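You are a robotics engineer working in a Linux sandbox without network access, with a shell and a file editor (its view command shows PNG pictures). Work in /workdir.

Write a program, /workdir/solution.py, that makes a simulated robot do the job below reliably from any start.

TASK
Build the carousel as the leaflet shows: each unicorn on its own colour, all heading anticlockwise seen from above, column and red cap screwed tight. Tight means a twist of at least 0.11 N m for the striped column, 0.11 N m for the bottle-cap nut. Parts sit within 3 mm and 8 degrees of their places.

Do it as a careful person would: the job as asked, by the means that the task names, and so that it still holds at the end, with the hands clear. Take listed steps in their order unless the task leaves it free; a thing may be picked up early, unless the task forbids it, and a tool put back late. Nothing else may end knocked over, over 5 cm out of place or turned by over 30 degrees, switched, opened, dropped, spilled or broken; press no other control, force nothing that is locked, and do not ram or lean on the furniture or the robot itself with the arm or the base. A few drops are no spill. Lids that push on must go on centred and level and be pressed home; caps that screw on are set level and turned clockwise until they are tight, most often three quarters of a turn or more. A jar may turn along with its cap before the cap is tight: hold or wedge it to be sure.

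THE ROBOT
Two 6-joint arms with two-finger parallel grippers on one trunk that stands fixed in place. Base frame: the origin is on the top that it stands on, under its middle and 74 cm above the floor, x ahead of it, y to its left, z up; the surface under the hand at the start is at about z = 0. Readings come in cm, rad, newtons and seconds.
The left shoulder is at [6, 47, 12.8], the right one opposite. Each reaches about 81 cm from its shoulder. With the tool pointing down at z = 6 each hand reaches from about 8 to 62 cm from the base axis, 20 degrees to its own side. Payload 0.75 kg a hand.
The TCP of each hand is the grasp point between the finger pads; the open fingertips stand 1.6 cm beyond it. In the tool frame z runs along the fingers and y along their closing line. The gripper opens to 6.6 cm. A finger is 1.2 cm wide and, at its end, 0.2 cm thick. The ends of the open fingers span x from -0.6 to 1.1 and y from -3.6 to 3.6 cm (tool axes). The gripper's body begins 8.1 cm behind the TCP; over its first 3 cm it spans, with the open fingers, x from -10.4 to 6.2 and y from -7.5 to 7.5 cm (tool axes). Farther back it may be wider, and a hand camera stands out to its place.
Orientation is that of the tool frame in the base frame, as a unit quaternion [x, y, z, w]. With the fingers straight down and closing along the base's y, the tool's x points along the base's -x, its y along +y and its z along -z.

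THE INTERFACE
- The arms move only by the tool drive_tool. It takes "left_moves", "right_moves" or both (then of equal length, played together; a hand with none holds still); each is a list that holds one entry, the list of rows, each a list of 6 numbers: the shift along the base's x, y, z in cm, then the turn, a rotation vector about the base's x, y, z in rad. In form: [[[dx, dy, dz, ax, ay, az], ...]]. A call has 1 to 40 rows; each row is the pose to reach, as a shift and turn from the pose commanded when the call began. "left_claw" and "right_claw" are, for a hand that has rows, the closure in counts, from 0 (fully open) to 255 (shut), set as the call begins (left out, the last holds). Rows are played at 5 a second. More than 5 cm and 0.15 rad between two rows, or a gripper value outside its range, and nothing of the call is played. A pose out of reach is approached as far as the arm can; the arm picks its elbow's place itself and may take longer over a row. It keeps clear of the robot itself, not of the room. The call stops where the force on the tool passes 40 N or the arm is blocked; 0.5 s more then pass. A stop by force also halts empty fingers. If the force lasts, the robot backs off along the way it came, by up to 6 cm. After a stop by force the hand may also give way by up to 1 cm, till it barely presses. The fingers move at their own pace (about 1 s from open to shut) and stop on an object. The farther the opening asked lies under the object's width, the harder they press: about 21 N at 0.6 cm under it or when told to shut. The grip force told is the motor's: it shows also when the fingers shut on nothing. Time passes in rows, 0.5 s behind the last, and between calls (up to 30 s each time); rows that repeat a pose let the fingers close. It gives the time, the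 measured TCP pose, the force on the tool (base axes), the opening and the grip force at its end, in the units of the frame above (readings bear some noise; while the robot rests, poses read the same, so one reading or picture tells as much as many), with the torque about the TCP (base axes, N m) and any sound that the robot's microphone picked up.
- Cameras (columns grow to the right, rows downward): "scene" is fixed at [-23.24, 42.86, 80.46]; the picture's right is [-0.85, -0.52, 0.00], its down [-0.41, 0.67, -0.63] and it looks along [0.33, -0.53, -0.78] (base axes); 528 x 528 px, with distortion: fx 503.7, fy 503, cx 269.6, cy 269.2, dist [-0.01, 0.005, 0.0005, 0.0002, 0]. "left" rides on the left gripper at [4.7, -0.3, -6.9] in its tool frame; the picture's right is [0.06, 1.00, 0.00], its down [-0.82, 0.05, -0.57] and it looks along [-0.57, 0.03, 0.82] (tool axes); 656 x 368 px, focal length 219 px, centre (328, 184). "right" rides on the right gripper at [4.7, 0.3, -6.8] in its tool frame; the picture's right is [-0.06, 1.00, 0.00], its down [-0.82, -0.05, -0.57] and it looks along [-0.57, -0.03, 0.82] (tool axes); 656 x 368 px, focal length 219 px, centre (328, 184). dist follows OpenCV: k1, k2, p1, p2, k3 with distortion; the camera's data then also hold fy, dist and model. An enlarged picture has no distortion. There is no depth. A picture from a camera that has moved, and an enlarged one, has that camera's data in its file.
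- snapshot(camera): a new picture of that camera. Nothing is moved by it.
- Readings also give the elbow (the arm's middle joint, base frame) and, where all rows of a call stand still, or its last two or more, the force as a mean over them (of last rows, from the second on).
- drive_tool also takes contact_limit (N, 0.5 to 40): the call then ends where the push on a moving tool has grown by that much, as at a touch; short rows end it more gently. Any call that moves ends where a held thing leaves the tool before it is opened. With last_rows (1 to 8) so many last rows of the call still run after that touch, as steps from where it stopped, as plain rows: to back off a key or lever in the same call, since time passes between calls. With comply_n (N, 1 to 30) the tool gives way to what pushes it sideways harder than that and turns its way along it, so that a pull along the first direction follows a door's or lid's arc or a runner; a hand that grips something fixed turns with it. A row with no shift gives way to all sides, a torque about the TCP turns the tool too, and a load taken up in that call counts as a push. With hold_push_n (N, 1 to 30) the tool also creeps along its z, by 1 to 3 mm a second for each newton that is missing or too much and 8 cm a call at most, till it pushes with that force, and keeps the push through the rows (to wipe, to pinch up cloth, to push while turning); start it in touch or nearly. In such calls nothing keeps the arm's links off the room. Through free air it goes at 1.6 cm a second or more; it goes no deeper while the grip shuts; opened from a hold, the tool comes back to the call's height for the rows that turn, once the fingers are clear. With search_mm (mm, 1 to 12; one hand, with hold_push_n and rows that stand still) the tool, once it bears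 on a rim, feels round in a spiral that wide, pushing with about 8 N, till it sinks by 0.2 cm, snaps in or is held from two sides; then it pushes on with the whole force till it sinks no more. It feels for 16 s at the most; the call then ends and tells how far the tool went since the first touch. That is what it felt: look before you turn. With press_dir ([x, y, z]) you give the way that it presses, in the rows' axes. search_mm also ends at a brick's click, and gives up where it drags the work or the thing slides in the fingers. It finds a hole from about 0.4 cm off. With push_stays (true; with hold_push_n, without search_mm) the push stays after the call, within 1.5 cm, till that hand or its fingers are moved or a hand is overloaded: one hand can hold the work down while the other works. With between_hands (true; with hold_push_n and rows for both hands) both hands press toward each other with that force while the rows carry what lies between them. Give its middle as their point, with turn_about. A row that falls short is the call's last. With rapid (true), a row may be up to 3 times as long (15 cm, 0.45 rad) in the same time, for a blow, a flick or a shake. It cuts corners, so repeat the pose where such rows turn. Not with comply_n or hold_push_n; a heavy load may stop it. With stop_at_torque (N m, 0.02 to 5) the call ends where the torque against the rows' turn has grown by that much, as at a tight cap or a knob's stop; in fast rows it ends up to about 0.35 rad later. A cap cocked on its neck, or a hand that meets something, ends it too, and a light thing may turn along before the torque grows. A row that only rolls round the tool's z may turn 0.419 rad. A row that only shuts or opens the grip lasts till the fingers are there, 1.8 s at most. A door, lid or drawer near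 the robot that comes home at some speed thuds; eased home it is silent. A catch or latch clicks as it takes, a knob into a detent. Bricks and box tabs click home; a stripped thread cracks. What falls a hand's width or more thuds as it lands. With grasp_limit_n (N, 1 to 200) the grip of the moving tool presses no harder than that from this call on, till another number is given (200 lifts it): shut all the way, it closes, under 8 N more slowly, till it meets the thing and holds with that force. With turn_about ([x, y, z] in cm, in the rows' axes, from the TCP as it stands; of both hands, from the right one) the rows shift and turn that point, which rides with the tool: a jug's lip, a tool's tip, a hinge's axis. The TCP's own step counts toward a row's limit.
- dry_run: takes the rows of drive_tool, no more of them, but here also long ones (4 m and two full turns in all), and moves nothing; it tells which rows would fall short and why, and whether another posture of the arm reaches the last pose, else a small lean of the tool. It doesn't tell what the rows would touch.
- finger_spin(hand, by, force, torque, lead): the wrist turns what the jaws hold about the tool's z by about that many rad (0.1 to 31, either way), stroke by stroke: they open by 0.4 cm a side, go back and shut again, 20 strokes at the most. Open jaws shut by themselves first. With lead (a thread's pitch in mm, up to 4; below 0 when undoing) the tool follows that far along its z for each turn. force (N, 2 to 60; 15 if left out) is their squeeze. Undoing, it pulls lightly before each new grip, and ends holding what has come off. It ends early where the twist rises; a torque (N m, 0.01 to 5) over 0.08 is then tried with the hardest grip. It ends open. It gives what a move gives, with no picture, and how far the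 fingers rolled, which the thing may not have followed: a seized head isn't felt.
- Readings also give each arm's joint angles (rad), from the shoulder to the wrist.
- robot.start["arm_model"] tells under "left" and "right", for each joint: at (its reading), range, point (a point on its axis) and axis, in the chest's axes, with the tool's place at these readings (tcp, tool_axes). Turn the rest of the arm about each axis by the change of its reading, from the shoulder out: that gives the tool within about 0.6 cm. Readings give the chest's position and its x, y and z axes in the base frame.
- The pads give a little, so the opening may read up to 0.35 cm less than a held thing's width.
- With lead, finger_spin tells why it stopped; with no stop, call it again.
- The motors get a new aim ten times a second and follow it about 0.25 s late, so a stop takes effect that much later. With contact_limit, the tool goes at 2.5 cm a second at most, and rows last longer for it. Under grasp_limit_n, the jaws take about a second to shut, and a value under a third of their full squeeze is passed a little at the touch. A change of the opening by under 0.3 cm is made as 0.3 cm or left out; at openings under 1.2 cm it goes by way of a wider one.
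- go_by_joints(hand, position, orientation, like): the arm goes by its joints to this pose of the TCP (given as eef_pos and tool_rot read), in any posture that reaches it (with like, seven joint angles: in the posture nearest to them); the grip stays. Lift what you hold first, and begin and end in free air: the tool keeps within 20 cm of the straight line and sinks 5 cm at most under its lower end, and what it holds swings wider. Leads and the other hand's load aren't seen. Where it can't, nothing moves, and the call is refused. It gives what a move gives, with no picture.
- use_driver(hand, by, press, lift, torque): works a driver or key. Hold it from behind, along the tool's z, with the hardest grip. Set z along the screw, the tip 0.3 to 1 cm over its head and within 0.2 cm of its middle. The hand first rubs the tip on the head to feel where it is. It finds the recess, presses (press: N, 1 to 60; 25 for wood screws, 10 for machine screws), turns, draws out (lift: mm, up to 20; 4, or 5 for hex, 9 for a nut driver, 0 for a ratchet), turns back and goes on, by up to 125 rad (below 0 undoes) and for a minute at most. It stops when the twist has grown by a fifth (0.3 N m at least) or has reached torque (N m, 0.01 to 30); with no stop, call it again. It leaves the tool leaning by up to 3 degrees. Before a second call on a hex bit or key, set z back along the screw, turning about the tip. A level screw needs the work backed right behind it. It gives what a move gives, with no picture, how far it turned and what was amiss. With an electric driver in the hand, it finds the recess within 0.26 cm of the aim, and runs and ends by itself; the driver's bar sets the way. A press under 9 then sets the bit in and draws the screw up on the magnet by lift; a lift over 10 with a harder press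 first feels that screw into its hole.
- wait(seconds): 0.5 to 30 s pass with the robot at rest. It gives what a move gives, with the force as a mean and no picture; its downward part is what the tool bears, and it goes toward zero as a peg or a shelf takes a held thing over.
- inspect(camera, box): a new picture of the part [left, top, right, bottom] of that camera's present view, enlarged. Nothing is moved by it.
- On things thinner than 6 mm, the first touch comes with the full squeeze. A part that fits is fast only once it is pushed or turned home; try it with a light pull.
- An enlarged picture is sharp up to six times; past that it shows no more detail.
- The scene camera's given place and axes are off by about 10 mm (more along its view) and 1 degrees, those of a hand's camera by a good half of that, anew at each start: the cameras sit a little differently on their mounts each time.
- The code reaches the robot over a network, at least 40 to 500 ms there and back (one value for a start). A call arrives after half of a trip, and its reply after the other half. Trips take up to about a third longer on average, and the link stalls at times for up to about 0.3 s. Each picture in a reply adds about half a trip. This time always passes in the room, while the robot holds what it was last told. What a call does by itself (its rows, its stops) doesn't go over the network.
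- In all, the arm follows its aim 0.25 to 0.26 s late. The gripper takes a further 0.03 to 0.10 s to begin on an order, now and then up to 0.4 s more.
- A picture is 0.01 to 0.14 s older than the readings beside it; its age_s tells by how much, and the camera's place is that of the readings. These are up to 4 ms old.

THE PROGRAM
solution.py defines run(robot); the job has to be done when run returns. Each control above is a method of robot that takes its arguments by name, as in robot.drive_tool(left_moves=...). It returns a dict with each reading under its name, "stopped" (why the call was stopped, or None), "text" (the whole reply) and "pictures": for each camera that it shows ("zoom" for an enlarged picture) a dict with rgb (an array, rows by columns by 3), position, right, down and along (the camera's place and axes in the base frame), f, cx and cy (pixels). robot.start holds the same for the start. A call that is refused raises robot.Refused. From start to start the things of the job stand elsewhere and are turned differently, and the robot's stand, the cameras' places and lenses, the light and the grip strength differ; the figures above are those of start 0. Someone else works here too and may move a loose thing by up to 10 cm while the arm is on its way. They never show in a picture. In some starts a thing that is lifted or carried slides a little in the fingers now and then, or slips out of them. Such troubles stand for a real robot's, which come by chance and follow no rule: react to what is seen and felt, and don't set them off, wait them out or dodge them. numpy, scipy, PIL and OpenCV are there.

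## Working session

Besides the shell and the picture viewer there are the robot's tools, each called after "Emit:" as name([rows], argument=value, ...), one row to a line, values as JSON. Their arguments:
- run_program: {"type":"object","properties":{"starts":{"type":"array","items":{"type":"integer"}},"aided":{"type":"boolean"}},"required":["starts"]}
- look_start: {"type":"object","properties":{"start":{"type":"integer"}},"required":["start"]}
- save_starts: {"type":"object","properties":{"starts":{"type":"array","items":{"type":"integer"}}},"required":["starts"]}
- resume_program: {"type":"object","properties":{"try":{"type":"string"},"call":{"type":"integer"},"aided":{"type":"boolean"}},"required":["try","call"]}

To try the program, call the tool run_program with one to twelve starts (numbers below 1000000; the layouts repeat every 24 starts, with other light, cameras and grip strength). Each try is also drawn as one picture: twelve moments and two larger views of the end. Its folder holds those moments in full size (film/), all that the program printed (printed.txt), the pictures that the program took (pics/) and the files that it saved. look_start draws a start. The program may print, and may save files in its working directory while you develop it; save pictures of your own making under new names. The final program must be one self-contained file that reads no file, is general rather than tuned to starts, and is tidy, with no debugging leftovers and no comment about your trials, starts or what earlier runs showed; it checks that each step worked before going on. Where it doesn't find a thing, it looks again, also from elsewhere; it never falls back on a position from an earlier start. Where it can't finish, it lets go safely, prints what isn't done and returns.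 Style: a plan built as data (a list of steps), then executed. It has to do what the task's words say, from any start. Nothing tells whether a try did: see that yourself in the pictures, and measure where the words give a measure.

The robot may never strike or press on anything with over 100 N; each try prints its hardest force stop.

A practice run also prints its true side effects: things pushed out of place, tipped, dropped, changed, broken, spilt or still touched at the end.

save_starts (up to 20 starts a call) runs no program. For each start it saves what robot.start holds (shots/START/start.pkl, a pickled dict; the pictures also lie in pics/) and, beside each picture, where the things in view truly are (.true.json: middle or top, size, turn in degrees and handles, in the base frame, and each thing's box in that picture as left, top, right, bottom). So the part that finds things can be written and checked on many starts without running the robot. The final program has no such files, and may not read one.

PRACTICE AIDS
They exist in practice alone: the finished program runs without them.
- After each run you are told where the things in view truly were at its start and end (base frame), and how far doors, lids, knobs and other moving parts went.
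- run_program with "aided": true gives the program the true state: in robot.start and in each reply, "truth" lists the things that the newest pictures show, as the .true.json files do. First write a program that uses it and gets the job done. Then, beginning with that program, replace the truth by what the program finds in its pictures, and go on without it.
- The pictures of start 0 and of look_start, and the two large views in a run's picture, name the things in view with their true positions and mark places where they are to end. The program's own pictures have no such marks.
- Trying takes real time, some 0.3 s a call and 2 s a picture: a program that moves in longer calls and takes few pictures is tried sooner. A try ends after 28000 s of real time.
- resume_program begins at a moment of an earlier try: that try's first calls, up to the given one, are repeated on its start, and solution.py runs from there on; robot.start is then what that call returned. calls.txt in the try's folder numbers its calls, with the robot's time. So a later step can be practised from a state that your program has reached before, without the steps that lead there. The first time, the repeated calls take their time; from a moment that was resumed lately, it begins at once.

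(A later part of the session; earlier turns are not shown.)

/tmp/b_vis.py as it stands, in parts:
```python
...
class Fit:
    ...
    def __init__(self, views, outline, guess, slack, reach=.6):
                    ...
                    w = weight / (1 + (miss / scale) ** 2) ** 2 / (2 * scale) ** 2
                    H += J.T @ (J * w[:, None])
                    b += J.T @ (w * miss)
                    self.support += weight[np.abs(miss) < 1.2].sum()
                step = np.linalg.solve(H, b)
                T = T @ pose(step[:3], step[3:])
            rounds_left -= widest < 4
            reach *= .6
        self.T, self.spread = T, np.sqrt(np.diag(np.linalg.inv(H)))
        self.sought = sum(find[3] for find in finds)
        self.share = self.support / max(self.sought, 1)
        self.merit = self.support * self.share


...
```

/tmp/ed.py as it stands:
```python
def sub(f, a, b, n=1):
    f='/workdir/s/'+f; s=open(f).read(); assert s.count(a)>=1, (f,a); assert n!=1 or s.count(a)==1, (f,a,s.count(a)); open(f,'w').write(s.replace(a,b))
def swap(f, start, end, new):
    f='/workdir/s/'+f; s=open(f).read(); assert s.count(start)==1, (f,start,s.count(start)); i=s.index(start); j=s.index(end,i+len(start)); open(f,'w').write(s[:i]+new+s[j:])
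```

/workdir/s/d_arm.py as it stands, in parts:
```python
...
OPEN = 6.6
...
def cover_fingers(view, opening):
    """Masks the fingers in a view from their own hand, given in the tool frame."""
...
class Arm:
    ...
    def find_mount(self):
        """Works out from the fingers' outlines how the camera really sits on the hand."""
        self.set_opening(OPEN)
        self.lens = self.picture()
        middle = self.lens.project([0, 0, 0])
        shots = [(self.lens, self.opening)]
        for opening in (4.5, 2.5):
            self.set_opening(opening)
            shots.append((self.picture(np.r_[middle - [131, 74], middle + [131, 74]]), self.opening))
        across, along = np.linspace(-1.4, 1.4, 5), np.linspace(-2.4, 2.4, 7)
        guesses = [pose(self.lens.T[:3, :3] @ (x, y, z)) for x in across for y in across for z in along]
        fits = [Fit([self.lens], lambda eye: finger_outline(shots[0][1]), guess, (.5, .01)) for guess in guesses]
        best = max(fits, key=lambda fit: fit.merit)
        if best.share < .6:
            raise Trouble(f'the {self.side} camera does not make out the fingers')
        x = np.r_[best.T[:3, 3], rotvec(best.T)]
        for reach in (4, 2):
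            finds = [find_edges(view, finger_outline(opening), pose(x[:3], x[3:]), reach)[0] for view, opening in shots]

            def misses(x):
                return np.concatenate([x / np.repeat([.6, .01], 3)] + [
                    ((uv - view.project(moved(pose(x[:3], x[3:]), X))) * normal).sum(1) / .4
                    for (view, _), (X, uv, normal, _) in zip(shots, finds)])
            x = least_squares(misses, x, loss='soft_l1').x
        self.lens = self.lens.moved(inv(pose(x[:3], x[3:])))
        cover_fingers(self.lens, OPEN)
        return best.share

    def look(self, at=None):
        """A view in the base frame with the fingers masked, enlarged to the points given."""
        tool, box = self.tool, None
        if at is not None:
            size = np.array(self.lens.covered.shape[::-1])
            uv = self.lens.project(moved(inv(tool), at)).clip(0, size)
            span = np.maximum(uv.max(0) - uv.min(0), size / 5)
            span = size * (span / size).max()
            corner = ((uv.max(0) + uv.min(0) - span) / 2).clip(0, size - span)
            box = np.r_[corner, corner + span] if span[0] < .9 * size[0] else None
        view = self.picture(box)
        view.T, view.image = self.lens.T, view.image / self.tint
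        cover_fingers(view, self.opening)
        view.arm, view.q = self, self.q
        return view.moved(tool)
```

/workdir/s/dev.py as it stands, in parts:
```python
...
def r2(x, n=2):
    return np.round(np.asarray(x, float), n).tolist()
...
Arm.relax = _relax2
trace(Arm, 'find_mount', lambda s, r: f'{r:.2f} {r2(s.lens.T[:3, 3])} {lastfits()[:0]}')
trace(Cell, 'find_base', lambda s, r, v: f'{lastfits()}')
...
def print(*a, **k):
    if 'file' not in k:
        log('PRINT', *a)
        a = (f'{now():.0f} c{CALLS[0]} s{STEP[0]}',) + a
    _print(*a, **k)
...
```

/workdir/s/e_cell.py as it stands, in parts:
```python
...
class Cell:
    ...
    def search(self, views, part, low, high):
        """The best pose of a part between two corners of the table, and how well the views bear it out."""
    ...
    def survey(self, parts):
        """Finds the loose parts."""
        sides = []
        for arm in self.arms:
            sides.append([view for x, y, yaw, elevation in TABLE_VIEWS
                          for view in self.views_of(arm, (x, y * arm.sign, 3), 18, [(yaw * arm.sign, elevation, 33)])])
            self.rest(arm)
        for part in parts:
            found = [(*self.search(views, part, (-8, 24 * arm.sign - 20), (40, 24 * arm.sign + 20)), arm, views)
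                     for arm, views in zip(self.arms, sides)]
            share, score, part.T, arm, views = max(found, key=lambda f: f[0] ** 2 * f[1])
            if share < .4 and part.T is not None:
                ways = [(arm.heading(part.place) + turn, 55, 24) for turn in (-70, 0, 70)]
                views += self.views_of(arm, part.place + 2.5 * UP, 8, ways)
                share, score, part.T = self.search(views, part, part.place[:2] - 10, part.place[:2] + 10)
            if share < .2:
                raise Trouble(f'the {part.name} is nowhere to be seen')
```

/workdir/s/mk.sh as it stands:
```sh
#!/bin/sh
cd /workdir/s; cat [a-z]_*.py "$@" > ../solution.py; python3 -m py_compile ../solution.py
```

```bash
cd /workdir/s; python - <<'E'
exec(open('/tmp/ed.py').read())
sub('d_arm.py',"        view.arm, view.q = self, self.q\n","        view.q = self.q\n")
sub('d_arm.py',"        cover_fingers(self.lens, OPEN)\n        return best.share\n","        cover_fingers(self.lens, OPEN)\n")
sub('dev.py',"lambda s, r: f'{r:.2f} {r2(s.lens.T[:3, 3])}","lambda s, r: f'{r2(s.lens.T[:3, 3])}")
E
./mk.sh; cd ..; python - <<'E'
import ast,re,collections
src=open('solution.py').read(); t=ast.parse(src)
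defs=set(); 
for n in ast.walk(t):
    if isinstance(n,(ast.FunctionDef,ast.ClassDef)): defs.add(n.name)
    if isinstance(n,ast.Attribute) and isinstance(n.ctx,ast.Store): defs.add(n.attr)
    if isinstance(n,ast.Name) and isinstance(n.ctx,ast.Store): defs.add(n.id)
uses=collections.Counter()
for n in ast.walk(t):
    if isinstance(n,ast.Attribute) and isinstance(n.ctx,ast.Load): uses[n.attr]+=1
    if isinstance(n,ast.Name) and isinstance(n.ctx,ast.Load): uses[n.id]+=1
print('unused',sorted(d for d in defs if not uses[d]))
print('attr-unused',sorted({n.attr for n in ast.walk(t) if isinstance(n,ast.Attribute) and isinstance(n.ctx,ast.Store)}-{n.attr for n in ast.walk(t) if isinstance(n,ast.Attribute) and isinstance(n.ctx,ast.Load)}))
for f in ast.walk(t):
    if isinstance(f,ast.FunctionDef):
        st={n.id for n in ast.walk(f) if isinstance(n,ast.Name) and isinstance(n.ctx,ast.Store)}|{a.arg for a in f.args.args}
        ld={n.id for n in ast.walk(f) if isinstance(n,ast.Name) and isinstance(n.ctx,ast.Load)}
        if st-ld-{'_','self'}: print(f.name,st-ld-{'_','self'})
print(len(src.split('\n')),max(map(len,src.split('\n'))))
E
grep -n "open(\|truth\|pickle\|print(" solution.py
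```

```text
unused ['_']
attr-unused ['spread']
survey {'score'}
1927 120
1836:            print(f'The {part.name} still leans in its slot.')
1881:            print(f'The hands could not be cleared: {trouble}.')
1915:            print(f'Trouble: {trouble}.')
1924:            print('Not done:', '; '.join(goal for goal, _, _ in PLAN[n:]))
1926:    print('The carousel is built.')
```

```bash
cd /workdir/s; python - <<'E'
exec(open('/tmp/ed.py').read())
sub('b_vis.py',"        self.T, self.spread = T, np.sqrt(np.diag(np.linalg.inv(H)))\n        self.sought = sum(find[3] for find in finds)\n","        self.T, self.sought = T, sum(find[3] for find in finds)\n")
sub('e_cell.py',"            share, score, part.T, arm, views = max(","            share, _, part.T, arm, views = max(")
sub('e_cell.py',"                share, score, part.T = self.search(","                share, _, part.T = self.search(")
E
grep -n spread dev.py ../w/mock.py; ./mk.sh dev.py; cd ../w; timeout 500 python mock.py 7 0.03 2>&1 | tail -3; cd ../s; ./mk.sh; mkdir -p old/v087; cp [a-g]_*.py old/v087/; cp ../solution.py old/v087/solution_final.py; tail -5 ../solution.py; grep -c "development only" ../solution.py
```

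```text
../w/mock.py:62:        s.T,s.share,s.support,s.sought,s.merit,s.spread=guess,.9,100,110,90,np.zeros(6)+.01
802 c389 s13 Trouble: the carousel is not where it was.
909 c443 s16 The carousel is built.
909 c443 s16 wall 77 peak MB 152
        if not carry_out(job, step, names):
            job.give_up()
            print('Not done:', '; '.join(goal for goal, _, _ in PLAN[n:]))
            return
    print('The carousel is built.')
0
```

Emit:
run_program(starts=[164,165,166,168,169,171,173,174,175,176,177,194])

```text
start 164: the program ran to its end; ended at 1078 s after 516 calls; force stops 0; side effects: none; picture: runs/087_start164/film.png
truly, at the start (base frame, cm): carousel base middle [18.0, -1.6, 3.8], turned 169.0 degrees; wooden spacer middle [23.5, 16.0, 1.3], turned -106.0 degrees; carousel deck middle [0.5, -24.1, 1.6], turned -176.0 degrees; pink carousel unicorn middle [6.9, 27.1, 4.2], turned -101.0 degrees; yellow carousel unicorn middle [1.0, 28.2, 4.2], turned -101.0 degrees; green carousel unicorn middle [12.8, 26.0, 4.2], turned -101.0 degrees; blue carousel unicorn middle [5.3, 18.3, 4.2], turned -101.0 degrees; purple carousel unicorn middle [11.2, 17.2, 4.2], turned -101.0 degrees; striped canopy middle [19.0, -30.5, 3.0], turned 112.0 degrees; striped column middle [19.1, 15.7, 6.8], turned 79.0 degrees; bottle-cap nut middle [19.0, 27.4, 1.3], turned 63.0 degrees; carousel leaflet middle [46.0, -3.3, 13.3], turned -100.0 degrees; rider board middle [10.6, 21.9, 1.1], turned -101.0 degrees; canopy board middle [12.1, -24.2, 0.3], turned -84.0 degrees
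truly, at the end (base frame, cm): carousel base middle [17.7, -1.0, 3.8], turned 168.0 degrees; carousel deck middle [17.7, -1.0, 5.4], turned 90.0 degrees; pink carousel unicorn middle [23.0, -1.1, 8.3], turned 90.0 degrees; purple carousel unicorn middle [19.4, -6.4, 8.3], turned 18.0 degrees; striped canopy middle [17.6, -1.0, 15.6], turned 130.0 degrees; striped column middle [17.7, -1.0, 12.7], turned 77.0 degrees; bottle-cap nut middle [17.7, -1.0, 18.7], turned -154.0 degrees; canopy board middle [12.1, -24.2, 0.3], turned -84.0 degrees; rider board middle [10.8, 22.0, 1.1], turned -101.0 degrees; carousel leaflet middle [46.0, -3.3, 13.3], turned -100.0 degrees
The carousel is built.

start 165: the program ran to its end; ended at 1255 s after 539 calls; force stops 0; side effects: none; picture: runs/087_start165/film.png
truly, at the start (base frame, cm): carousel base middle [16.5, -3.1, 3.8], turned -113.0 degrees; wooden spacer middle [2.5, 20.0, 1.3], turned 81.0 degrees; carousel deck middle [2.4, -27.2, 1.6], turned -158.0 degrees; pink carousel unicorn middle [9.8, 27.9, 4.2], turned -99.0 degrees; yellow carousel unicorn middle [3.8, 28.9, 4.2], turned -99.0 degrees; green carousel unicorn middle [15.7, 27.0, 4.2], turned -99.0 degrees; blue carousel unicorn middle [8.4, 19.0, 4.2], turned -99.0 degrees; purple carousel unicorn middle [14.3, 18.1, 4.2], turned -99.0 degrees; striped canopy middle [23.5, -34.3, 2.8], turned -98.0 degrees; striped column middle [22.3, 16.9, 6.8], turned 81.0 degrees; bottle-cap nut middle [22.1, 28.0, 1.3], turned 106.0 degrees; carousel leaflet middle [43.3, -10.8, 13.3], turned -90.0 degrees; rider board middle [13.6, 22.8, 1.1], turned -99.0 degrees; canopy board middle [12.1, -25.6, 0.3], turned -96.0 degrees
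truly, at the end (base frame, cm): carousel base middle [16.2, -2.9, 3.8], turned -113.0 degrees; carousel deck middle [16.3, -2.9, 5.4], turned 12.0 degrees; pink carousel unicorn middle [17.3, -8.1, 8.3], turned 12.0 degrees; yellow carousel unicorn middle [21.5, -3.5, 8.3], turned 84.0 degrees; green carousel unicorn middle [18.6, 2.4, 8.3], turned 156.0 degrees; blue carousel unicorn middle [11.9, 1.1, 8.3], turned -132.0 degrees; purple carousel unicorn middle [11.5, -5.5, 8.3], turned -60.0 degrees; striped canopy middle [16.3, -2.9, 15.6], turned -74.0 degrees; striped column middle [16.2, -2.9, 12.7], turned 67.0 degrees; bottle-cap nut middle [16.2, -2.9, 18.7], turned -104.0 degrees; rider board middle [13.5, 23.8, 1.1], turned -99.0 degrees; canopy board middle [12.1, -25.6, 0.3], turned -96.0 degrees; carousel leaflet middle [43.3, -10.8, 13.3], turned -90.0 degrees
The carousel is built.

start 166: the program ran to its end; ended at 1070 s after 510 calls; force stops 0; side effects: none; picture: runs/087_start166/film.png
truly, at the start (base frame, cm): carousel base middle [19.5, -3.7, 3.8], turned -116.0 degrees; wooden spacer middle [21.5, 23.0, 1.3], turned 87.0 degrees; carousel deck middle [2.9, -26.4, 1.6], turned -67.0 degrees; pink carousel unicorn middle [9.7, 26.3, 4.2], turned -85.0 degrees; yellow carousel unicorn middle [3.7, 25.8, 4.2], turned -85.0 degrees; green carousel unicorn middle [15.7, 26.8, 4.2], turned -85.0 degrees; blue carousel unicorn middle [10.4, 17.4, 4.2], turned -85.0 degrees; purple carousel unicorn middle [16.4, 17.8, 4.2], turned -85.0 degrees; striped canopy middle [20.4, -25.5, 3.0], turned 93.0 degrees; striped column middle [24.4, 18.5, 6.8], turned 95.0 degrees; bottle-cap nut middle [19.1, 27.8, 1.3],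 turned 91.0 degrees; carousel leaflet middle [44.9, -10.4, 13.3], turned -97.0 degrees; rider board middle [14.6, 22.2, 1.1], turned -85.0 degrees; canopy board middle [11.7, -25.9, 0.3], turned -87.0 degrees
truly, at the end (base frame, cm): carousel base middle [19.4, -3.8, 3.8], turned -116.0 degrees; carousel deck middle [19.6, -3.8, 5.4], turned -43.0 degrees; yellow carousel unicorn middle [22.2, -8.7, 8.3], turned 29.0 degrees; green carousel unicorn middle [24.8, -2.8, 8.3], turned 101.0 degrees; blue carousel unicorn middle [20.1, 1.8, 8.3], turned 173.0 degrees; purple carousel unicorn middle [14.4, -1.4, 8.3], turned -115.0 degrees; striped canopy middle [19.4, -3.9, 15.6], turned 120.0 degrees; striped column middle [19.4, -3.8, 12.7], turned 93.0 degrees; bottle-cap nut middle [19.4, -3.8, 18.7], turned -179.0 degrees; rider board middle [14.6, 22.8, 1.1], turned -86.0 degrees; canopy board middle [11.7, -25.9, 0.3], turned -87.0 degrees; carousel leaflet middle [44.9, -10.4, 13.3], turned -97.0 degrees
The carousel is built.

start 168: the program ran to its end; ended at 1181 s after 536 calls; force stops 0; side effects: none; picture: runs/087_start168/film.png
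truly, at the start (base frame, cm): carousel base middle [17.3, -3.3, 3.8], turned 42.0 degrees; wooden spacer middle [-1.3, 25.5, 1.2], turned 87.0 degrees; carousel deck middle [4.5, -29.4, 1.6], turned 94.0 degrees; pink carousel unicorn middle [8.5, 24.2, 4.2], turned -95.0 degrees; yellow carousel unicorn middle [2.5, 24.7, 4.2], turned -95.0 degrees; green carousel unicorn middle [14.5, 23.7, 4.2], turned -95.0 degrees; blue carousel unicorn middle [7.8, 15.2, 4.2], turned -95.0 degrees; purple carousel unicorn middle [13.7, 14.8, 4.2], turned -95.0 degrees; striped canopy middle [21.7, -31.0, 3.0], turned -88.0 degrees; striped column middle [21.8, 14.1, 6.8], turned 85.0 degrees; bottle-cap nut middle [21.6, 26.8, 1.3], turned 143.0 degrees; carousel leaflet middle [46.6, -3.6, 13.3], turned -101.0 degrees; canopy board middle [12.0, -25.9, 0.3], turned -91.0 degrees; rider board middle [12.7, 19.4, 1.1], turned -95.0 degrees
truly, at the end (base frame, cm): carousel base middle [17.2, -3.3, 3.8], turned 42.0 degrees; carousel deck middle [17.1, -3.2, 5.4], turned 131.0 degrees; pink carousel unicorn middle [21.5, 0.6, 8.3], turned 131.0 degrees; yellow carousel unicorn middle [15.0, 1.7, 8.3], turned -157.0 degrees; green carousel unicorn middle [11.8, -3.7, 8.3], turned -85.0 degrees; blue carousel unicorn middle [15.8, -8.9, 8.3], turned -13.0 degrees; purple carousel unicorn middle [22.2, -6.2, 8.3], turned 59.0 degrees; striped canopy middle [17.2, -3.2, 15.6], turned -65.0 degrees; striped column middle [17.2, -3.3, 12.7], turned 84.0 degrees; bottle-cap nut middle [17.2, -3.3, 18.7], turned -132.0 degrees; canopy board middle [12.0, -25.9, 0.3], turned -91.0 degrees; rider board middle [12.7, 19.6, 1.1], turned -95.0 degrees; carousel leaflet middle [46.6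, -3.6, 13.3], turned -101.0 degrees
The carousel is built.

start 169: the program ran to its end; ended at 1111 s after 541 calls; force stops 0; side effects: none; picture: runs/087_start169/film.png
truly, at the start (base frame, cm): carousel base middle [16.7, 3.3, 3.8], turned -73.0 degrees; wooden spacer middle [-2.0, 27.8, 1.3], turned -107.0 degrees; carousel deck middle [2.0, -22.7, 1.6], turned -170.0 degrees; pink carousel unicorn middle [7.2, 28.4, 4.2], turned -92.0 degrees; yellow carousel unicorn middle [1.2, 28.6, 4.2], turned -92.0 degrees; green carousel unicorn middle [13.2, 28.3, 4.2], turned -92.0 degrees; blue carousel unicorn middle [6.9, 19.4, 4.2], turned -92.0 degrees; purple carousel unicorn middle [12.9, 19.3, 4.2], turned -92.0 degrees; striped canopy middle [22.5, -19.4, 3.0], turned 90.0 degrees; striped column middle [21.0, 19.0, 6.8], turned 88.0 degrees; bottle-cap nut middle [19.6, 38.1, 0.7], turned 113.0 degrees; coin chute middle [33.0, -64.5, 4.6], turned 180.0 degrees; rider board middle [11.6, 23.8, 1.1], turned -92.0 degrees; carousel leaflet middle [44.9, 3.5, 13.3], turned -81.0 degrees; canopy board middle [13.7, -19.4, 0.3], turned -90.0 degrees; sorter base middle [31.5, -86.0, 5.1], turned -90.0 degrees
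truly, at the end (base frame, cm): carousel base middle [16.6, 3.5, 3.8], turned -74.0 degrees; carousel deck middle [16.6, 3.5, 5.4], turned 110.0 degrees; pink carousel unicorn middle [21.9, 5.3, 8.3], turned 110.0 degrees; green carousel unicorn middle [11.4, 4.9, 8.3], turned -106.0 degrees; blue carousel unicorn middle [13.3, -1.4, 8.3], turned -34.0 degrees; purple carousel unicorn middle [20.0, -1.0, 8.3], turned 38.0 degrees; striped canopy middle [16.7, 3.4, 15.6], turned 121.0 degrees; striped column middle [16.6, 3.4, 12.7], turned 88.0 degrees; bottle-cap nut middle [16.6, 3.4, 18.7], turned 29.0 degrees; rider board middle [11.5, 24.4, 1.1], turned -92.0 degrees; canopy board middle [13.7, -19.4, 0.3], turned -90.0 degrees; carousel leaflet middle [44.9, 3.5, 13.3], turned -81.0 degrees
The carousel is built.

start 171: the program ran to its end; ended at 1179 s after 516 calls; force stops 0; side effects: none; picture: runs/087_start171/film.png
truly, at the start (base frame, cm): carousel base middle [15.6, -1.5, 3.8], turned 178.0 degrees; wooden spacer middle [2.9, 18.3, 1.3], turned -169.0 degrees; carousel deck middle [5.3, -20.1, 1.6], turned 93.0 degrees; pink carousel unicorn middle [7.9, 24.0, 4.2], turned -90.0 degrees; yellow carousel unicorn middle [1.9, 24.0, 4.2], turned -90.0 degrees; green carousel unicorn middle [13.9, 24.0, 4.2], turned -90.0 degrees; blue carousel unicorn middle [7.9, 15.0, 4.2], turned -90.0 degrees; purple carousel unicorn middle [13.9, 15.0, 4.2], turned -90.0 degrees; striped canopy middle [22.0, -18.9, 3.0], turned 92.0 degrees; striped column middle [22.0, 15.0, 6.8], turned 90.0 degrees; bottle-cap nut middle [23.5, 33.0, 0.7], turned -133.0 degrees; carousel leaflet middle [46.7, -2.3, 13.3], turned -102.0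 degrees; rider board middle [12.5, 19.5, 1.1], turned -90.0 degrees; canopy board middle [13.7, -23.9, 0.3], turned -86.0 degrees
truly, at the end (base frame, cm): carousel base middle [15.5, -1.3, 3.8], turned 178.0 degrees; carousel deck middle [15.4, -1.4, 5.4], turned -87.0 degrees; pink carousel unicorn middle [10.0, -1.6, 8.3], turned -87.0 degrees; green carousel unicorn middle [19.9, -4.3, 8.3], turned 57.0 degrees; blue carousel unicorn middle [19.8, 2.2, 8.3], turned 129.0 degrees; purple carousel unicorn middle [13.4, 3.9, 8.3], turned -159.0 degrees; striped canopy middle [15.4, -1.2, 15.6], turned 121.0 degrees; striped column middle [15.5, -1.3, 12.7], turned 75.0 degrees; bottle-cap nut middle [15.5, -1.3, 18.7], turned 11.0 degrees; canopy board middle [13.7, -23.9, 0.3], turned -86.0 degrees; rider board middle [12.6, 19.5, 1.1], turned -90.0 degrees; carousel leaflet middle [46.7, -2.3, 13.3], turned -102.0 degrees
The carousel is built.

start 173: the program ran to its end; ended at 1119 s after 513 calls; force stops 0; side effects: none; picture: runs/087_start173/film.png
truly, at the start (base frame, cm): carousel base middle [20.3, -2.3, 3.8], turned -42.0 degrees; wooden spacer middle [17.1, 22.8, 1.3], turned -81.0 degrees; carousel deck middle [4.9, -23.8, 1.6], turned 95.0 degrees; pink carousel unicorn middle [7.9, 24.0, 4.2], turned -90.0 degrees; yellow carousel unicorn middle [1.9, 24.0, 4.2], turned -90.0 degrees; green carousel unicorn middle [13.9, 24.0, 4.2], turned -90.0 degrees; blue carousel unicorn middle [7.9, 15.0, 4.2], turned -90.0 degrees; purple carousel unicorn middle [13.9, 15.0, 4.2], turned -90.0 degrees; striped canopy middle [22.2, -27.0, 3.0], turned 89.0 degrees; striped column middle [22.0, 15.0, 6.8], turned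 90.0 degrees; bottle-cap nut middle [19.3, 27.7, 1.3], turned 122.0 degrees; carousel leaflet middle [45.5, -6.5, 13.3], turned -96.0 degrees; rider board middle [12.5, 19.5, 1.1], turned -90.0 degrees; canopy board middle [13.4, -26.9, 0.3], turned -91.0 degrees
truly, at the end (base frame, cm): carousel base middle [20.3, -2.4, 3.8], turned -40.0 degrees; carousel deck middle [20.4, -2.4, 5.4], turned 22.0 degrees; pink carousel unicorn middle [22.5, -7.9, 8.3], turned 22.0 degrees; yellow carousel unicorn middle [25.9, -2.0, 8.3], turned 95.0 degrees; green carousel unicorn middle [21.6, 2.9, 8.3], turned 166.0 degrees; blue carousel unicorn middle [15.6, 0.5, 8.3], turned -122.0 degrees; purple carousel unicorn middle [16.0, -6.1, 8.3], turned -50.0 degrees; striped canopy middle [20.2, -2.4, 15.6], turned 73.0 degrees; striped column middle [20.3, -2.4, 12.7], turned 93.0 degrees; bottle-cap nut middle [20.3, -2.4, 18.7], turned -40.0 degrees; canopy board middle [13.4, -26.9, 0.3], turned -91.0 degrees; rider board middle [12.5, 19.6, 1.1], turned -90.0 degrees; carousel leaflet middle [45.5, -6.5, 13.3], turned -96.0 degrees
Trouble: the canopy is not where it was.
The carousel is built.

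start 174: the program ran to its end; ended at 1241 s after 561 calls; force stops 0; side effects: none; picture: runs/087_start174/film.png
truly, at the start (base frame, cm): carousel base middle [19.0, -2.5, 3.8], turned 27.0 degrees; wooden spacer middle [19.0, 20.7, 1.3], turned 77.0 degrees; carousel deck middle [3.1, -27.2, 1.6], turned -63.0 degrees; pink carousel unicorn middle [8.0, 25.4, 4.2], turned -91.0 degrees; yellow carousel unicorn middle [2.0, 25.5, 4.2], turned -91.0 degrees; green carousel unicorn middle [14.0, 25.4, 4.2], turned -91.0 degrees; blue carousel unicorn middle [7.9, 16.4, 4.2], turned -91.0 degrees; purple carousel unicorn middle [13.9, 16.4, 4.2], turned -91.0 degrees; striped canopy middle [20.5, -24.9, 3.0], turned 97.0 degrees; striped column middle [22.0, 16.3, 6.8], turned 89.0 degrees; bottle-cap nut middle [16.6, 33.9, 0.7], turned 158.0 degrees; carousel leaflet middle [43.9, -3.3, 13.3], turned -94.0 degrees; rider board middle [12.6, 20.9, 1.1], turned -91.0 degrees; canopy board middle [11.8, -26.0, 0.3], turned -83.0 degrees
truly, at the end (base frame, cm): carousel base middle [19.0, -2.6, 3.8], turned 27.0 degrees; carousel deck middle [18.9, -2.5, 5.4], turned 161.0 degrees; pink carousel unicorn middle [20.8, 2.8, 8.3], turned 161.0 degrees; yellow carousel unicorn middle [14.7, 0.8, 8.3], turned -127.0 degrees; green carousel unicorn middle [14.4, -5.7, 8.3], turned -55.0 degrees; blue carousel unicorn middle [20.6, -8.1, 8.3], turned 17.0 degrees; purple carousel unicorn middle [24.5, -2.6, 8.3], turned 89.0 degrees; striped canopy middle [18.9, -2.5, 15.6], turned 114.0 degrees; striped column middle [19.0, -2.6, 12.7], turned 74.0 degrees; bottle-cap nut middle [19.0, -2.6, 18.7], turned -54.0 degrees; canopy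 board middle [11.8, -26.0, 0.3], turned -83.0 degrees; rider board middle [12.6, 21.4, 1.1], turned -91.0 degrees; carousel leaflet middle [43.9, -3.3, 13.3], turned -94.0 degrees
Trouble: the blue unicorn does not go on.
The carousel is built.

start 175: the program ran to its end; ended at 1173 s after 541 calls; force stops 0; side effects: none; picture: runs/087_start175/film.png
truly, at the start (base frame, cm): carousel base middle [17.4, 0.5, 3.8], turned -73.0 degrees; wooden spacer middle [-0.6, 30.2, 1.2], turned -173.0 degrees; carousel deck middle [2.6, -29.7, 1.5], turned 34.0 degrees; pink carousel unicorn middle [9.4, 28.1, 4.2], turned -88.0 degrees; yellow carousel unicorn middle [3.4, 27.9, 4.2], turned -88.0 degrees; green carousel unicorn middle [15.4, 28.4, 4.2], turned -88.0 degrees; blue carousel unicorn middle [9.7, 19.1, 4.2], turned -88.0 degrees; purple carousel unicorn middle [15.7, 19.4, 4.2], turned -88.0 degrees; striped canopy middle [22.3, -20.5, 3.0], turned 90.0 degrees; striped column middle [23.8, 19.7, 6.8], turned 92.0 degrees; bottle-cap nut middle [22.1, 38.7, 0.7], turned 76.0 degrees; carousel leaflet middle [45.3, 3.4, 13.3], turned -78.0 degrees; rider board middle [14.1, 23.8, 1.1], turned -88.0 degrees; canopy board middle [13.5, -20.5, 0.3], turned -90.0 degrees
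truly, at the end (base frame, cm): carousel base middle [17.8, 1.3, 3.8], turned -73.0 degrees; carousel deck middle [17.8, 1.1, 5.4], turned -97.0 degrees; pink carousel unicorn middle [12.1, 2.0, 8.3], turned -97.0 degrees; yellow carousel unicorn middle [15.6, -4.2, 8.3], turned -25.0 degrees; green carousel unicorn middle [22.1, -2.8, 8.3], turned 47.0 degrees; blue carousel unicorn middle [22.6, 3.8, 8.3], turned 119.0 degrees; purple carousel unicorn middle [16.6, 6.4, 8.3], turned -170.0 degrees; striped canopy middle [17.8, 1.3, 15.6], turned 63.0 degrees; striped column middle [17.8, 1.3, 12.7], turned 92.0 degrees; bottle-cap nut middle [17.8, 1.3, 18.7], turned -82.0 degrees; rider board middle [14.2, 24.6, 1.1], turned -88.0 degrees; canopy board middle [13.5, -20.5, 0.3], turned -90.0 degrees; carousel leaflet middle [45.3, 3.4, 13.3], turned -78.0 degrees
The carousel is built.

start 176: the program ran to its end; ended at 1239 s after 506 calls; force stops 0; side effects: none; picture: runs/087_start176/film.png
truly, at the start (base frame, cm): carousel base middle [17.2, -5.9, 3.8], turned -168.0 degrees; wooden spacer middle [0.3, 12.9, 1.3], turned 92.0 degrees; carousel deck middle [0.8, -29.8, 1.6], turned 51.0 degrees; pink carousel unicorn middle [9.3, 23.7, 4.2], turned -89.0 degrees; yellow carousel unicorn middle [3.3, 23.6, 4.2], turned -89.0 degrees; green carousel unicorn middle [15.3, 23.8, 4.2], turned -89.0 degrees; blue carousel unicorn middle [9.5, 14.7, 4.2], turned -89.0 degrees; purple carousel unicorn middle [15.5, 14.8, 4.2], turned -89.0 degrees; striped canopy middle [25.3, -35.1, 2.8], turned -23.0 degrees; striped column middle [23.5, 14.9, 6.8], turned 91.0 degrees; bottle-cap nut middle [23.6, 28.2, 1.3], turned 48.0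 degrees; carousel leaflet middle [43.1, 2.2, 13.3], turned -87.0 degrees; canopy board middle [13.5, -25.5, 0.3], turned -90.0 degrees; rider board middle [14.0, 19.3, 1.1], turned -89.0 degrees
truly, at the end (base frame, cm): carousel base middle [17.2, -5.9, 3.8], turned -168.0 degrees; carousel deck middle [17.3, -5.9, 5.4], turned 41.0 degrees; pink carousel unicorn middle [20.9, -10.1, 8.3], turned 41.0 degrees; yellow carousel unicorn middle [22.3, -3.7, 8.3], turned 113.0 degrees; green carousel unicorn middle [16.7, -0.6, 8.3], turned -175.0 degrees; blue carousel unicorn middle [11.8, -4.7, 8.3], turned -103.0 degrees; purple carousel unicorn middle [14.3, -10.7, 8.3], turned -31.0 degrees; striped canopy middle [17.2, -5.8, 15.6], turned 30.0 degrees; striped column middle [17.2, -5.9, 12.7], turned 106.0 degrees; bottle-cap nut middle [17.2, -5.9, 18.7], turned -106.0 degrees; canopy board middle [13.5, -25.5, 0.3], turned -90.0 degrees; rider board middle [13.9, 19.4, 1.1], turned -89.0 degrees; carousel leaflet middle [43.1, 2.2, 13.3], turned -87.0 degrees
The carousel is built.

start 177: the program ran to its end; ended at 1165 s after 533 calls; force stops 0; side effects: none; picture: runs/087_start177/film.png
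truly, at the start (base frame, cm): carousel base middle [19.6, -3.3, 3.8], turned 141.0 degrees; wooden spacer middle [0.8, 18.1, 1.3], turned 0.0 degrees; carousel deck middle [1.9, -27.8, 1.6], turned -17.0 degrees; pink carousel unicorn middle [9.5, 23.5, 4.2], turned -91.0 degrees; yellow carousel unicorn middle [3.5, 23.6, 4.2], turned -91.0 degrees; green carousel unicorn middle [15.5, 23.4, 4.2], turned -91.0 degrees; blue carousel unicorn middle [9.3, 14.5, 4.2], turned -91.0 degrees; purple carousel unicorn middle [15.3, 14.4, 4.2], turned -91.0 degrees; striped canopy middle [21.5, -29.4, 3.0], turned 83.0 degrees; striped column middle [23.4, 14.2, 6.8], turned 89.0 degrees; bottle-cap nut middle [16.4, 29.4, 0.7], turned 91.0 degrees; carousel leaflet middle [46.5, 2.8, 13.3], turned -103.0 degrees; rider board middle [14.0, 18.9, 1.1], turned -91.0 degrees; canopy board middle [12.7, -28.4, 0.3], turned -97.0 degrees
truly, at the end (base frame, cm): carousel base middle [19.7, -3.4, 3.8], turned 140.0 degrees; carousel deck middle [19.7, -3.6, 5.4], turned -136.0 degrees; pink carousel unicorn middle [15.9, 0.5, 8.3], turned -136.0 degrees; yellow carousel unicorn middle [14.5, -6.0, 8.3], turned -64.0 degrees; green carousel unicorn middle [20.5, -9.3, 8.3], turned 8.0 degrees; blue carousel unicorn middle [25.3, -4.5, 8.3], turned 81.0 degrees; purple carousel unicorn middle [22.3, 1.2, 8.3], turned 152.0 degrees; striped canopy middle [19.8, -3.5, 15.6], turned 118.0 degrees; striped column middle [19.7, -3.4, 12.7], turned 88.0 degrees; bottle-cap nut middle [19.7, -3.4, 18.7], turned 141.0 degrees; canopy board middle [12.8, -28.4, 0.3], turned -97.0 degrees; rider board middle [14.0, 19.2, 1.1], turned -91.0 degrees; carousel leaflet middle [46.5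, 2.8, 13.3], turned -103.0 degrees
The carousel is built.

start 194: the program ran to its end; ended at 1131 s after 657 calls; force stops 0; side effects: none; picture: runs/087_start194/film.png
truly, at the start (base frame, cm): carousel base middle [19.3, 0.0, 3.8], turned -85.0 degrees; wooden spacer middle [-1.8, 22.2, 1.1], turned -110.0 degrees; carousel deck middle [3.9, -25.3, 1.6], turned -70.0 degrees; pink carousel unicorn middle [8.5, 25.7, 4.2], turned -90.0 degrees; yellow carousel unicorn middle [2.5, 25.7, 4.2], turned -90.0 degrees; green carousel unicorn middle [14.5, 25.6, 4.2], turned -90.0 degrees; blue carousel unicorn middle [8.5, 16.7, 4.2], turned -90.0 degrees; purple carousel unicorn middle [14.5, 16.6, 4.2], turned -90.0 degrees; striped canopy middle [22.8, -35.3, 2.9], turned 1.0 degrees; striped column middle [22.6, 16.6, 6.8], turned 90.0 degrees; bottle-cap nut middle [8.3, 33.7, 0.7], turned 132.0 degrees; carousel leaflet middle [43.2, 4.4, 13.3], turned -96.0 degrees; rider board middle [13.1, 21.2, 1.1], turned -90.0 degrees; canopy board middle [12.7, -25.3, 0.3], turned -90.0 degrees
truly, at the end (base frame, cm): carousel base middle [19.0, 0.6, 3.8], turned -83.0 degrees; carousel deck middle [19.0, 0.5, 5.4], turned -144.0 degrees; pink carousel unicorn middle [15.7, 5.0, 8.3], turned -144.0 degrees; yellow carousel unicorn middle [13.7, -1.2, 8.3], turned -72.0 degrees; green carousel unicorn middle [19.2, -5.3, 8.3], turned 0.0 degrees; blue carousel unicorn middle [24.1, -1.1, 8.3], turned 72.0 degrees; purple carousel unicorn middle [22.5, 5.3, 8.3], turned 144.0 degrees; striped canopy middle [18.9, 0.6, 15.6], turned 60.0 degrees; striped column middle [19.0, 0.6, 12.7], turned 92.0 degrees; bottle-cap nut middle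 [19.0, 0.6, 18.7], turned 163.0 degrees; canopy board middle [12.7, -25.3, 0.3], turned -90.0 degrees; rider board middle [13.1, 21.9, 1.1], turned -91.0 degrees; carousel leaflet middle [43.2, 4.4, 13.3], turned -96.0 degrees
Trouble: the left hand does not get to its place.
The carousel is built.
```

```bash
cd /workdir; cmp solution.py runs/087_start164/solution.py && echo same; cat > /tmp/r087.txt <<'E'
164 17.7 -1 90 p 23 -1.1 90 v 19.4 -6.4 18
165 16.2 -2.9 12 p 17.3 -8.1 12 y 21.5 -3.5 84 g 18.6 2.4 156 b 11.9 1.1 -132 v 11.5 -5.5 -60
166 19.4 -3.8 -43 y 22.2 -8.7 29 g 24.8 -2.8 101 b 20.1 1.8 173 v 14.4 -1.4 -115
168 17.2 -3.3 131 p 21.5 .6 131 y 15 1.7 -157 g 11.8 -3.7 -85 b 15.8 -8.9 -13 v 22.2 -6.2 59
169 16.6 3.45 110 p 21.9 5.3 110 g 11.4 4.9 -106 b 13.3 -1.4 -34 v 20 -1 38
171 15.5 -1.3 -87 p 10 -1.6 -87 g 19.9 -4.3 57 b 19.8 2.2 129 v 13.4 3.9 -159
173 20.3 -2.4 22 p 22.5 -7.9 22 y 25.9 -2 95 g 21.6 2.9 166 b 15.6 .5 -122 v 16 -6.1 -50
174 19 -2.6 161 p 20.8 2.8 161 y 14.7 .8 -127 g 14.4 -5.7 -55 b 20.6 -8.1 17 v 24.5 -2.6 89
175 17.8 1.3 -97 p 12.1 2 -97 y 15.6 -4.2 -25 g 22.1 -2.8 47 b 22.6 3.8 119 v 16.6 6.4 -170
176 17.2 -5.9 41 p 20.9 -10.1 41 y 22.3 -3.7 113 g 16.7 -.6 -175 b 11.8 -4.7 -103 v 14.3 -10.7 -31
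177 19.7 -3.4 -136 p 15.9 .5 -136 y 14.5 -6 -64 g 20.5 -9.3 8 b 25.3 -4.5 81 v 22.3 1.2 152
194 19 .6 -144 p 15.7 5 -144 y 13.7 -1.2 -72 g 19.2 -5.3 0 b 24.1 -1.1 72 v 22.5 5.3 144
E
python w/meas.py /tmp/r087.txt; for r in 164 166 169 171; do ls runs/087_start$r/pics/*.png | tail -4 | tr '\n' ' '; echo; done; grep -il "thud\|crack" runs/087_*/calls.txt runs/087_*/printed.txt
```

```text
same
164 p r-0.30 t-0.10 |0.32| +0  v r+0.06 t-0.05 |0.08| +0
165 p r-0.29 t-0.01 |0.29| +0  y r-0.27 t-0.04 |0.27| +0  g r+0.21 t-0.04 |0.22| +0  b r+0.27 t-0.10 |0.28| +0  v r-0.23 t-0.10 |0.25| +0
166 y r+0.04 t+0.07 |0.08| +0  g r-0.11 t-0.05 |0.12| +0  b r+0.04 t-0.01 |0.04| +0  v r-0.06 t-0.06 |0.09| +0
168 p r+0.20 t+0.12 |0.23| +0  y r-0.14 t+0.07 |0.16| +0  g r-0.19 t-0.07 |0.20| +0  b r+0.17 t-0.10 |0.20| +0  v r+0.17 t+0.09 |0.20| +0
169 p r+0.01 t-0.07 |0.07| +0  g r-0.21 t+0.04 |0.21| +0  b r+0.26 t-0.02 |0.26| +0  v r-0.01 t-0.06 |0.06| +0
171 p r-0.10 t+0.01 |0.10| +0  g r-0.28 t-0.12 |0.31| +0  b r-0.06 t+0.01 |0.06| +0  v r+0.00 t+0.10 |0.10| +0
173 p r+0.32 t-0.02 |0.32| +0  y r+0.01 t+0.01 |0.01| +1  g r-0.15 t+0.02 |0.15| +0  b r-0.08 t+0.03 |0.09| +0  v r+0.07 t+0.07 |0.10| +0
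174 p r+0.09 t+0.06 |0.10| +0  y r-0.12 t-0.13 |0.18| +0  g r-0.06 t-0.10 |0.12| +0  b r+0.12 t-0.08 |0.15| +0  v r-0.11 t+0.10 |0.14| +0
175 p r+0.14 t-0.00 |0.14| +0  y r+0.31 t+0.33 |0.45| +0  g r+0.34 t-0.07 |0.34| +0  b r-0.19 t-0.14 |0.24| +0  v r-0.37 t+0.20 |0.42| -1
176 p r-0.01 t+0.04 |0.04| +0  y r-0.05 t+0.03 |0.06| +0  g r-0.28 t+0.04 |0.28| +0  b r-0.07 t+0.05 |0.09| +0  v r+0.00 t-0.01 |0.01| +0
177 p r-0.16 t+0.02 |0.16| +0  y r+0.21 t+0.06 |0.22| +0  g r+0.35 t-0.03 |0.35| +0  b r+0.10 t-0.11 |0.15| +1  v r-0.32 t-0.14 |0.35| +0
194 p r-0.11 t+0.08 |0.13| +0  y r-0.01 t+0.07 |0.07| +0  g r+0.29 t+0.20 |0.36| +0  b r-0.23 t-0.04 |0.23| +0  v r+0.25 t-0.07 |0.26| +0
runs/087_start164/pics/541_zoom.png runs/087_start164/pics/551_zoom.png runs/087_start164/pics/565_zoom.png runs/087_start164/pics/568_zoom.png 
runs/087_start166/pics/536_zoom.png runs/087_start166/pics/545_zoom.png runs/087_start166/pics/559_zoom.png runs/087_start166/pics/561_zoom.png 
runs/087_start169/pics/563_zoom.png runs/087_start169/pics/573_zoom.png runs/087_start169/pics/588_zoom.png runs/087_start169/pics/591_zoom.png 
runs/087_start171/pics/544_zoom.png runs/087_start171/pics/553_zoom.png runs/087_start171/pics/566_zoom.png runs/087_start171/pics/568_zoom.png 
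```

```bash
cd /workdir; cmp solution.py s/old/v087/solution_final.py && echo same; wc solution.py; ls runs | tail -14; cat /tmp/r087.txt | head -80; cat w/meas.py
```

```text
same
 1925 12401 97542 solution.py
085_start172
086_start159
087_start164
087_start165
087_start166
087_start168
087_start169
087_start171
087_start173
087_start174
087_start175
087_start176
087_start177
087_start194
164 17.7 -1 90 p 23 -1.1 90 v 19.4 -6.4 18
165 16.2 -2.9 12 p 17.3 -8.1 12 y 21.5 -3.5 84 g 18.6 2.4 156 b 11.9 1.1 -132 v 11.5 -5.5 -60
166 19.4 -3.8 -43 y 22.2 -8.7 29 g 24.8 -2.8 101 b 20.1 1.8 173 v 14.4 -1.4 -115
168 17.2 -3.3 131 p 21.5 .6 131 y 15 1.7 -157 g 11.8 -3.7 -85 b 15.8 -8.9 -13 v 22.2 -6.2 59
169 16.6 3.45 110 p 21.9 5.3 110 g 11.4 4.9 -106 b 13.3 -1.4 -34 v 20 -1 38
171 15.5 -1.3 -87 p 10 -1.6 -87 g 19.9 -4.3 57 b 19.8 2.2 129 v 13.4 3.9 -159
173 20.3 -2.4 22 p 22.5 -7.9 22 y 25.9 -2 95 g 21.6 2.9 166 b 15.6 .5 -122 v 16 -6.1 -50
174 19 -2.6 161 p 20.8 2.8 161 y 14.7 .8 -127 g 14.4 -5.7 -55 b 20.6 -8.1 17 v 24.5 -2.6 89
175 17.8 1.3 -97 p 12.1 2 -97 y 15.6 -4.2 -25 g 22.1 -2.8 47 b 22.6 3.8 119 v 16.6 6.4 -170
176 17.2 -5.9 41 p 20.9 -10.1 41 y 22.3 -3.7 113 g 16.7 -.6 -175 b 11.8 -4.7 -103 v 14.3 -10.7 -31
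177 19.7 -3.4 -136 p 15.9 .5 -136 y 14.5 -6 -64 g 20.5 -9.3 8 b 25.3 -4.5 81 v 22.3 1.2 152
194 19 .6 -144 p 15.7 5 -144 y 13.7 -1.2 -72 g 19.2 -5.3 0 b 24.1 -1.1 72 v 22.5 5.3 144
import re,sys,numpy as np
# deck x,y,yaw ; unicorns colour x,y,yaw
rows='''155 18.6 -3.2 172 p 19.4 2.6 172 y 13.4 -.6 -116 g 14.6 -7.4 -44 b 21.4 -8.3 28 v 23.9 -2.2 100
156 20.1 .4 14 p 21.3 -4.8 14 y 25.8 0 86 b 15.5 4.1 -130 v 15.3 -2.6 -57
157 17.5 -1 -50 p 13.2 -4.5 -50 y 19.5 -5.9 22 g 23 -.6 94
158 19.7 -4.9 50 p 24.1 -8.7 50 y 24.6 -1.9 122 g 18.3 .7 -166 b 14.1 -4.5 -95 v 17.6 -9.9 -22
159 16.1 4.2 108 p 21.3 6.1 108 g 10.5 5.9 -108 b 13 -.6 -36 v 19.2 -.2 36
160 16.3 -2.2 20 p 18.2 -7.8 20 y 21.8 -2.1 92 g 17.6 2.9 164 b 11.5 .9 -124 v 11.8 -5.7 -52
161 19.7 -2.6 8 p 20.3 -8 8 y 25.3 -3.7 80 g 22.4 2.5 152 b 15.7 1.4 -136 v 14.8 -5 -64
162 18 -.4 -36 y 21.1 -4.7 36 g 23.2 1.4 108 b 17.9 5.3 -180 v 12.3 1.4 -108
163 16.7 -2.9 -124 p 11.9 .4 -124 y 12.1 -6.4 -52 g 18.6 -8.2 20 b 22.1 -2.8 92 v 18.3 2.3 164
167 16.7 .3 90 p 22.4 .2 89 y 18.2 5.6 162 g 12.2 3.5 -126 b 12.2 -3.1 -54 v 18.4 -5.1 19
170 19.3 -.1 -61 p 14.5 -2.5 -61 y 20.2 -5.3 11 g 25 -.8 83 b 21.6 5.1 154 v 15.2 3.9 -133
172 20 -1.7 -68 p 15 -3.6 -68 y 20.3 -7 4 g 25.1 -3 76 b 23 3.2 147'''
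if len(sys.argv)>1: rows=open(sys.argv[1]).read().strip()
for l in rows.split('\n'):
    t=l.split(); x,y,a=map(float,t[1:4]); out=[]
    for k in range(4,len(t),4):
        i='pygbv'.index(t[k]); b=np.radians(a-90+72*i); u=np.array([np.cos(b),np.sin(b)]); v=np.array([-u[1],u[0]])
        d=np.array([float(t[k+1])-x,float(t[k+2])-y])
        out.append(f"{t[k]} r{d@u-5.605:+.2f} t{d@v:+.2f} |{np.hypot(d@u-5.605,d@v):.2f}| {(float(t[k+3])-a-72*i+180)%360-180:+.0f}")
    print(t[0],'  '.join(out))
```

```bash
cd /workdir; for s in 164 166 169 171 175; do ls runs/087_start$s; ls runs/087_start$s/pics | tail -8; ls runs/087_start$s/film; done
```

```text
calls.txt
film
film.png
pics
printed.txt
solution.py
541_zoom.json
541_zoom.png
551_zoom.json
551_zoom.png
565_zoom.json
565_zoom.png
568_zoom.json
568_zoom.png
00_0s.png
01_42s.png
02_69s.png
03_110s.png
04_195s.png
05_276s.png
06_347s.png
07_480s.png
08_662s.png
09_867s.png
10_964s.png
11_1078s.png
calls.txt
film
film.png
pics
printed.txt
solution.py
536_zoom.json
536_zoom.png
545_zoom.json
545_zoom.png
559_zoom.json
559_zoom.png
561_zoom.json
561_zoom.png
00_0s.png
01_42s.png
02_69s.png
03_122s.png
04_203s.png
05_260s.png
06_359s.png
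07_447s.png
08_623s.png
09_854s.png
10_948s.png
11_1070s.png
calls.txt
film
film.png
pics
printed.txt
solution.py
563_zoom.json
563_zoom.png
573_zoom.json
573_zoom.png
588_zoom.json
588_zoom.png
591_zoom.json
591_zoom.png
00_0s.png
01_48s.png
02_79s.png
03_135s.png
04_196s.png
05_278s.png
06_349s.png
07_487s.png
08_608s.png
09_846s.png
10_994s.png
11_1111s.png
calls.txt
film
film.png
pics
printed.txt
solution.py
544_zoom.json
544_zoom.png
553_zoom.json
553_zoom.png
566_zoom.json
566_zoom.png
568_zoom.json
568_zoom.png
00_0s.png
01_40s.png
02_69s.png
03_120s.png
04_203s.png
05_291s.png
06_365s.png
07_505s.png
08_695s.png
09_908s.png
10_1011s.png
11_1179s.png
calls.txt
film
film.png
pics
printed.txt
solution.py
565_zoom.json
565_zoom.png
578_zoom.json
578_zoom.png
592_zoom.json
592_zoom.png
594_zoom.json
594_zoom.png
00_0s.png
01_38s.png
02_76s.png
03_106s.png
04_186s.png
05_269s.png
06_374s.png
07_528s.png
08_738s.png
09_869s.png
10_1016s.png
11_1173s.png
```

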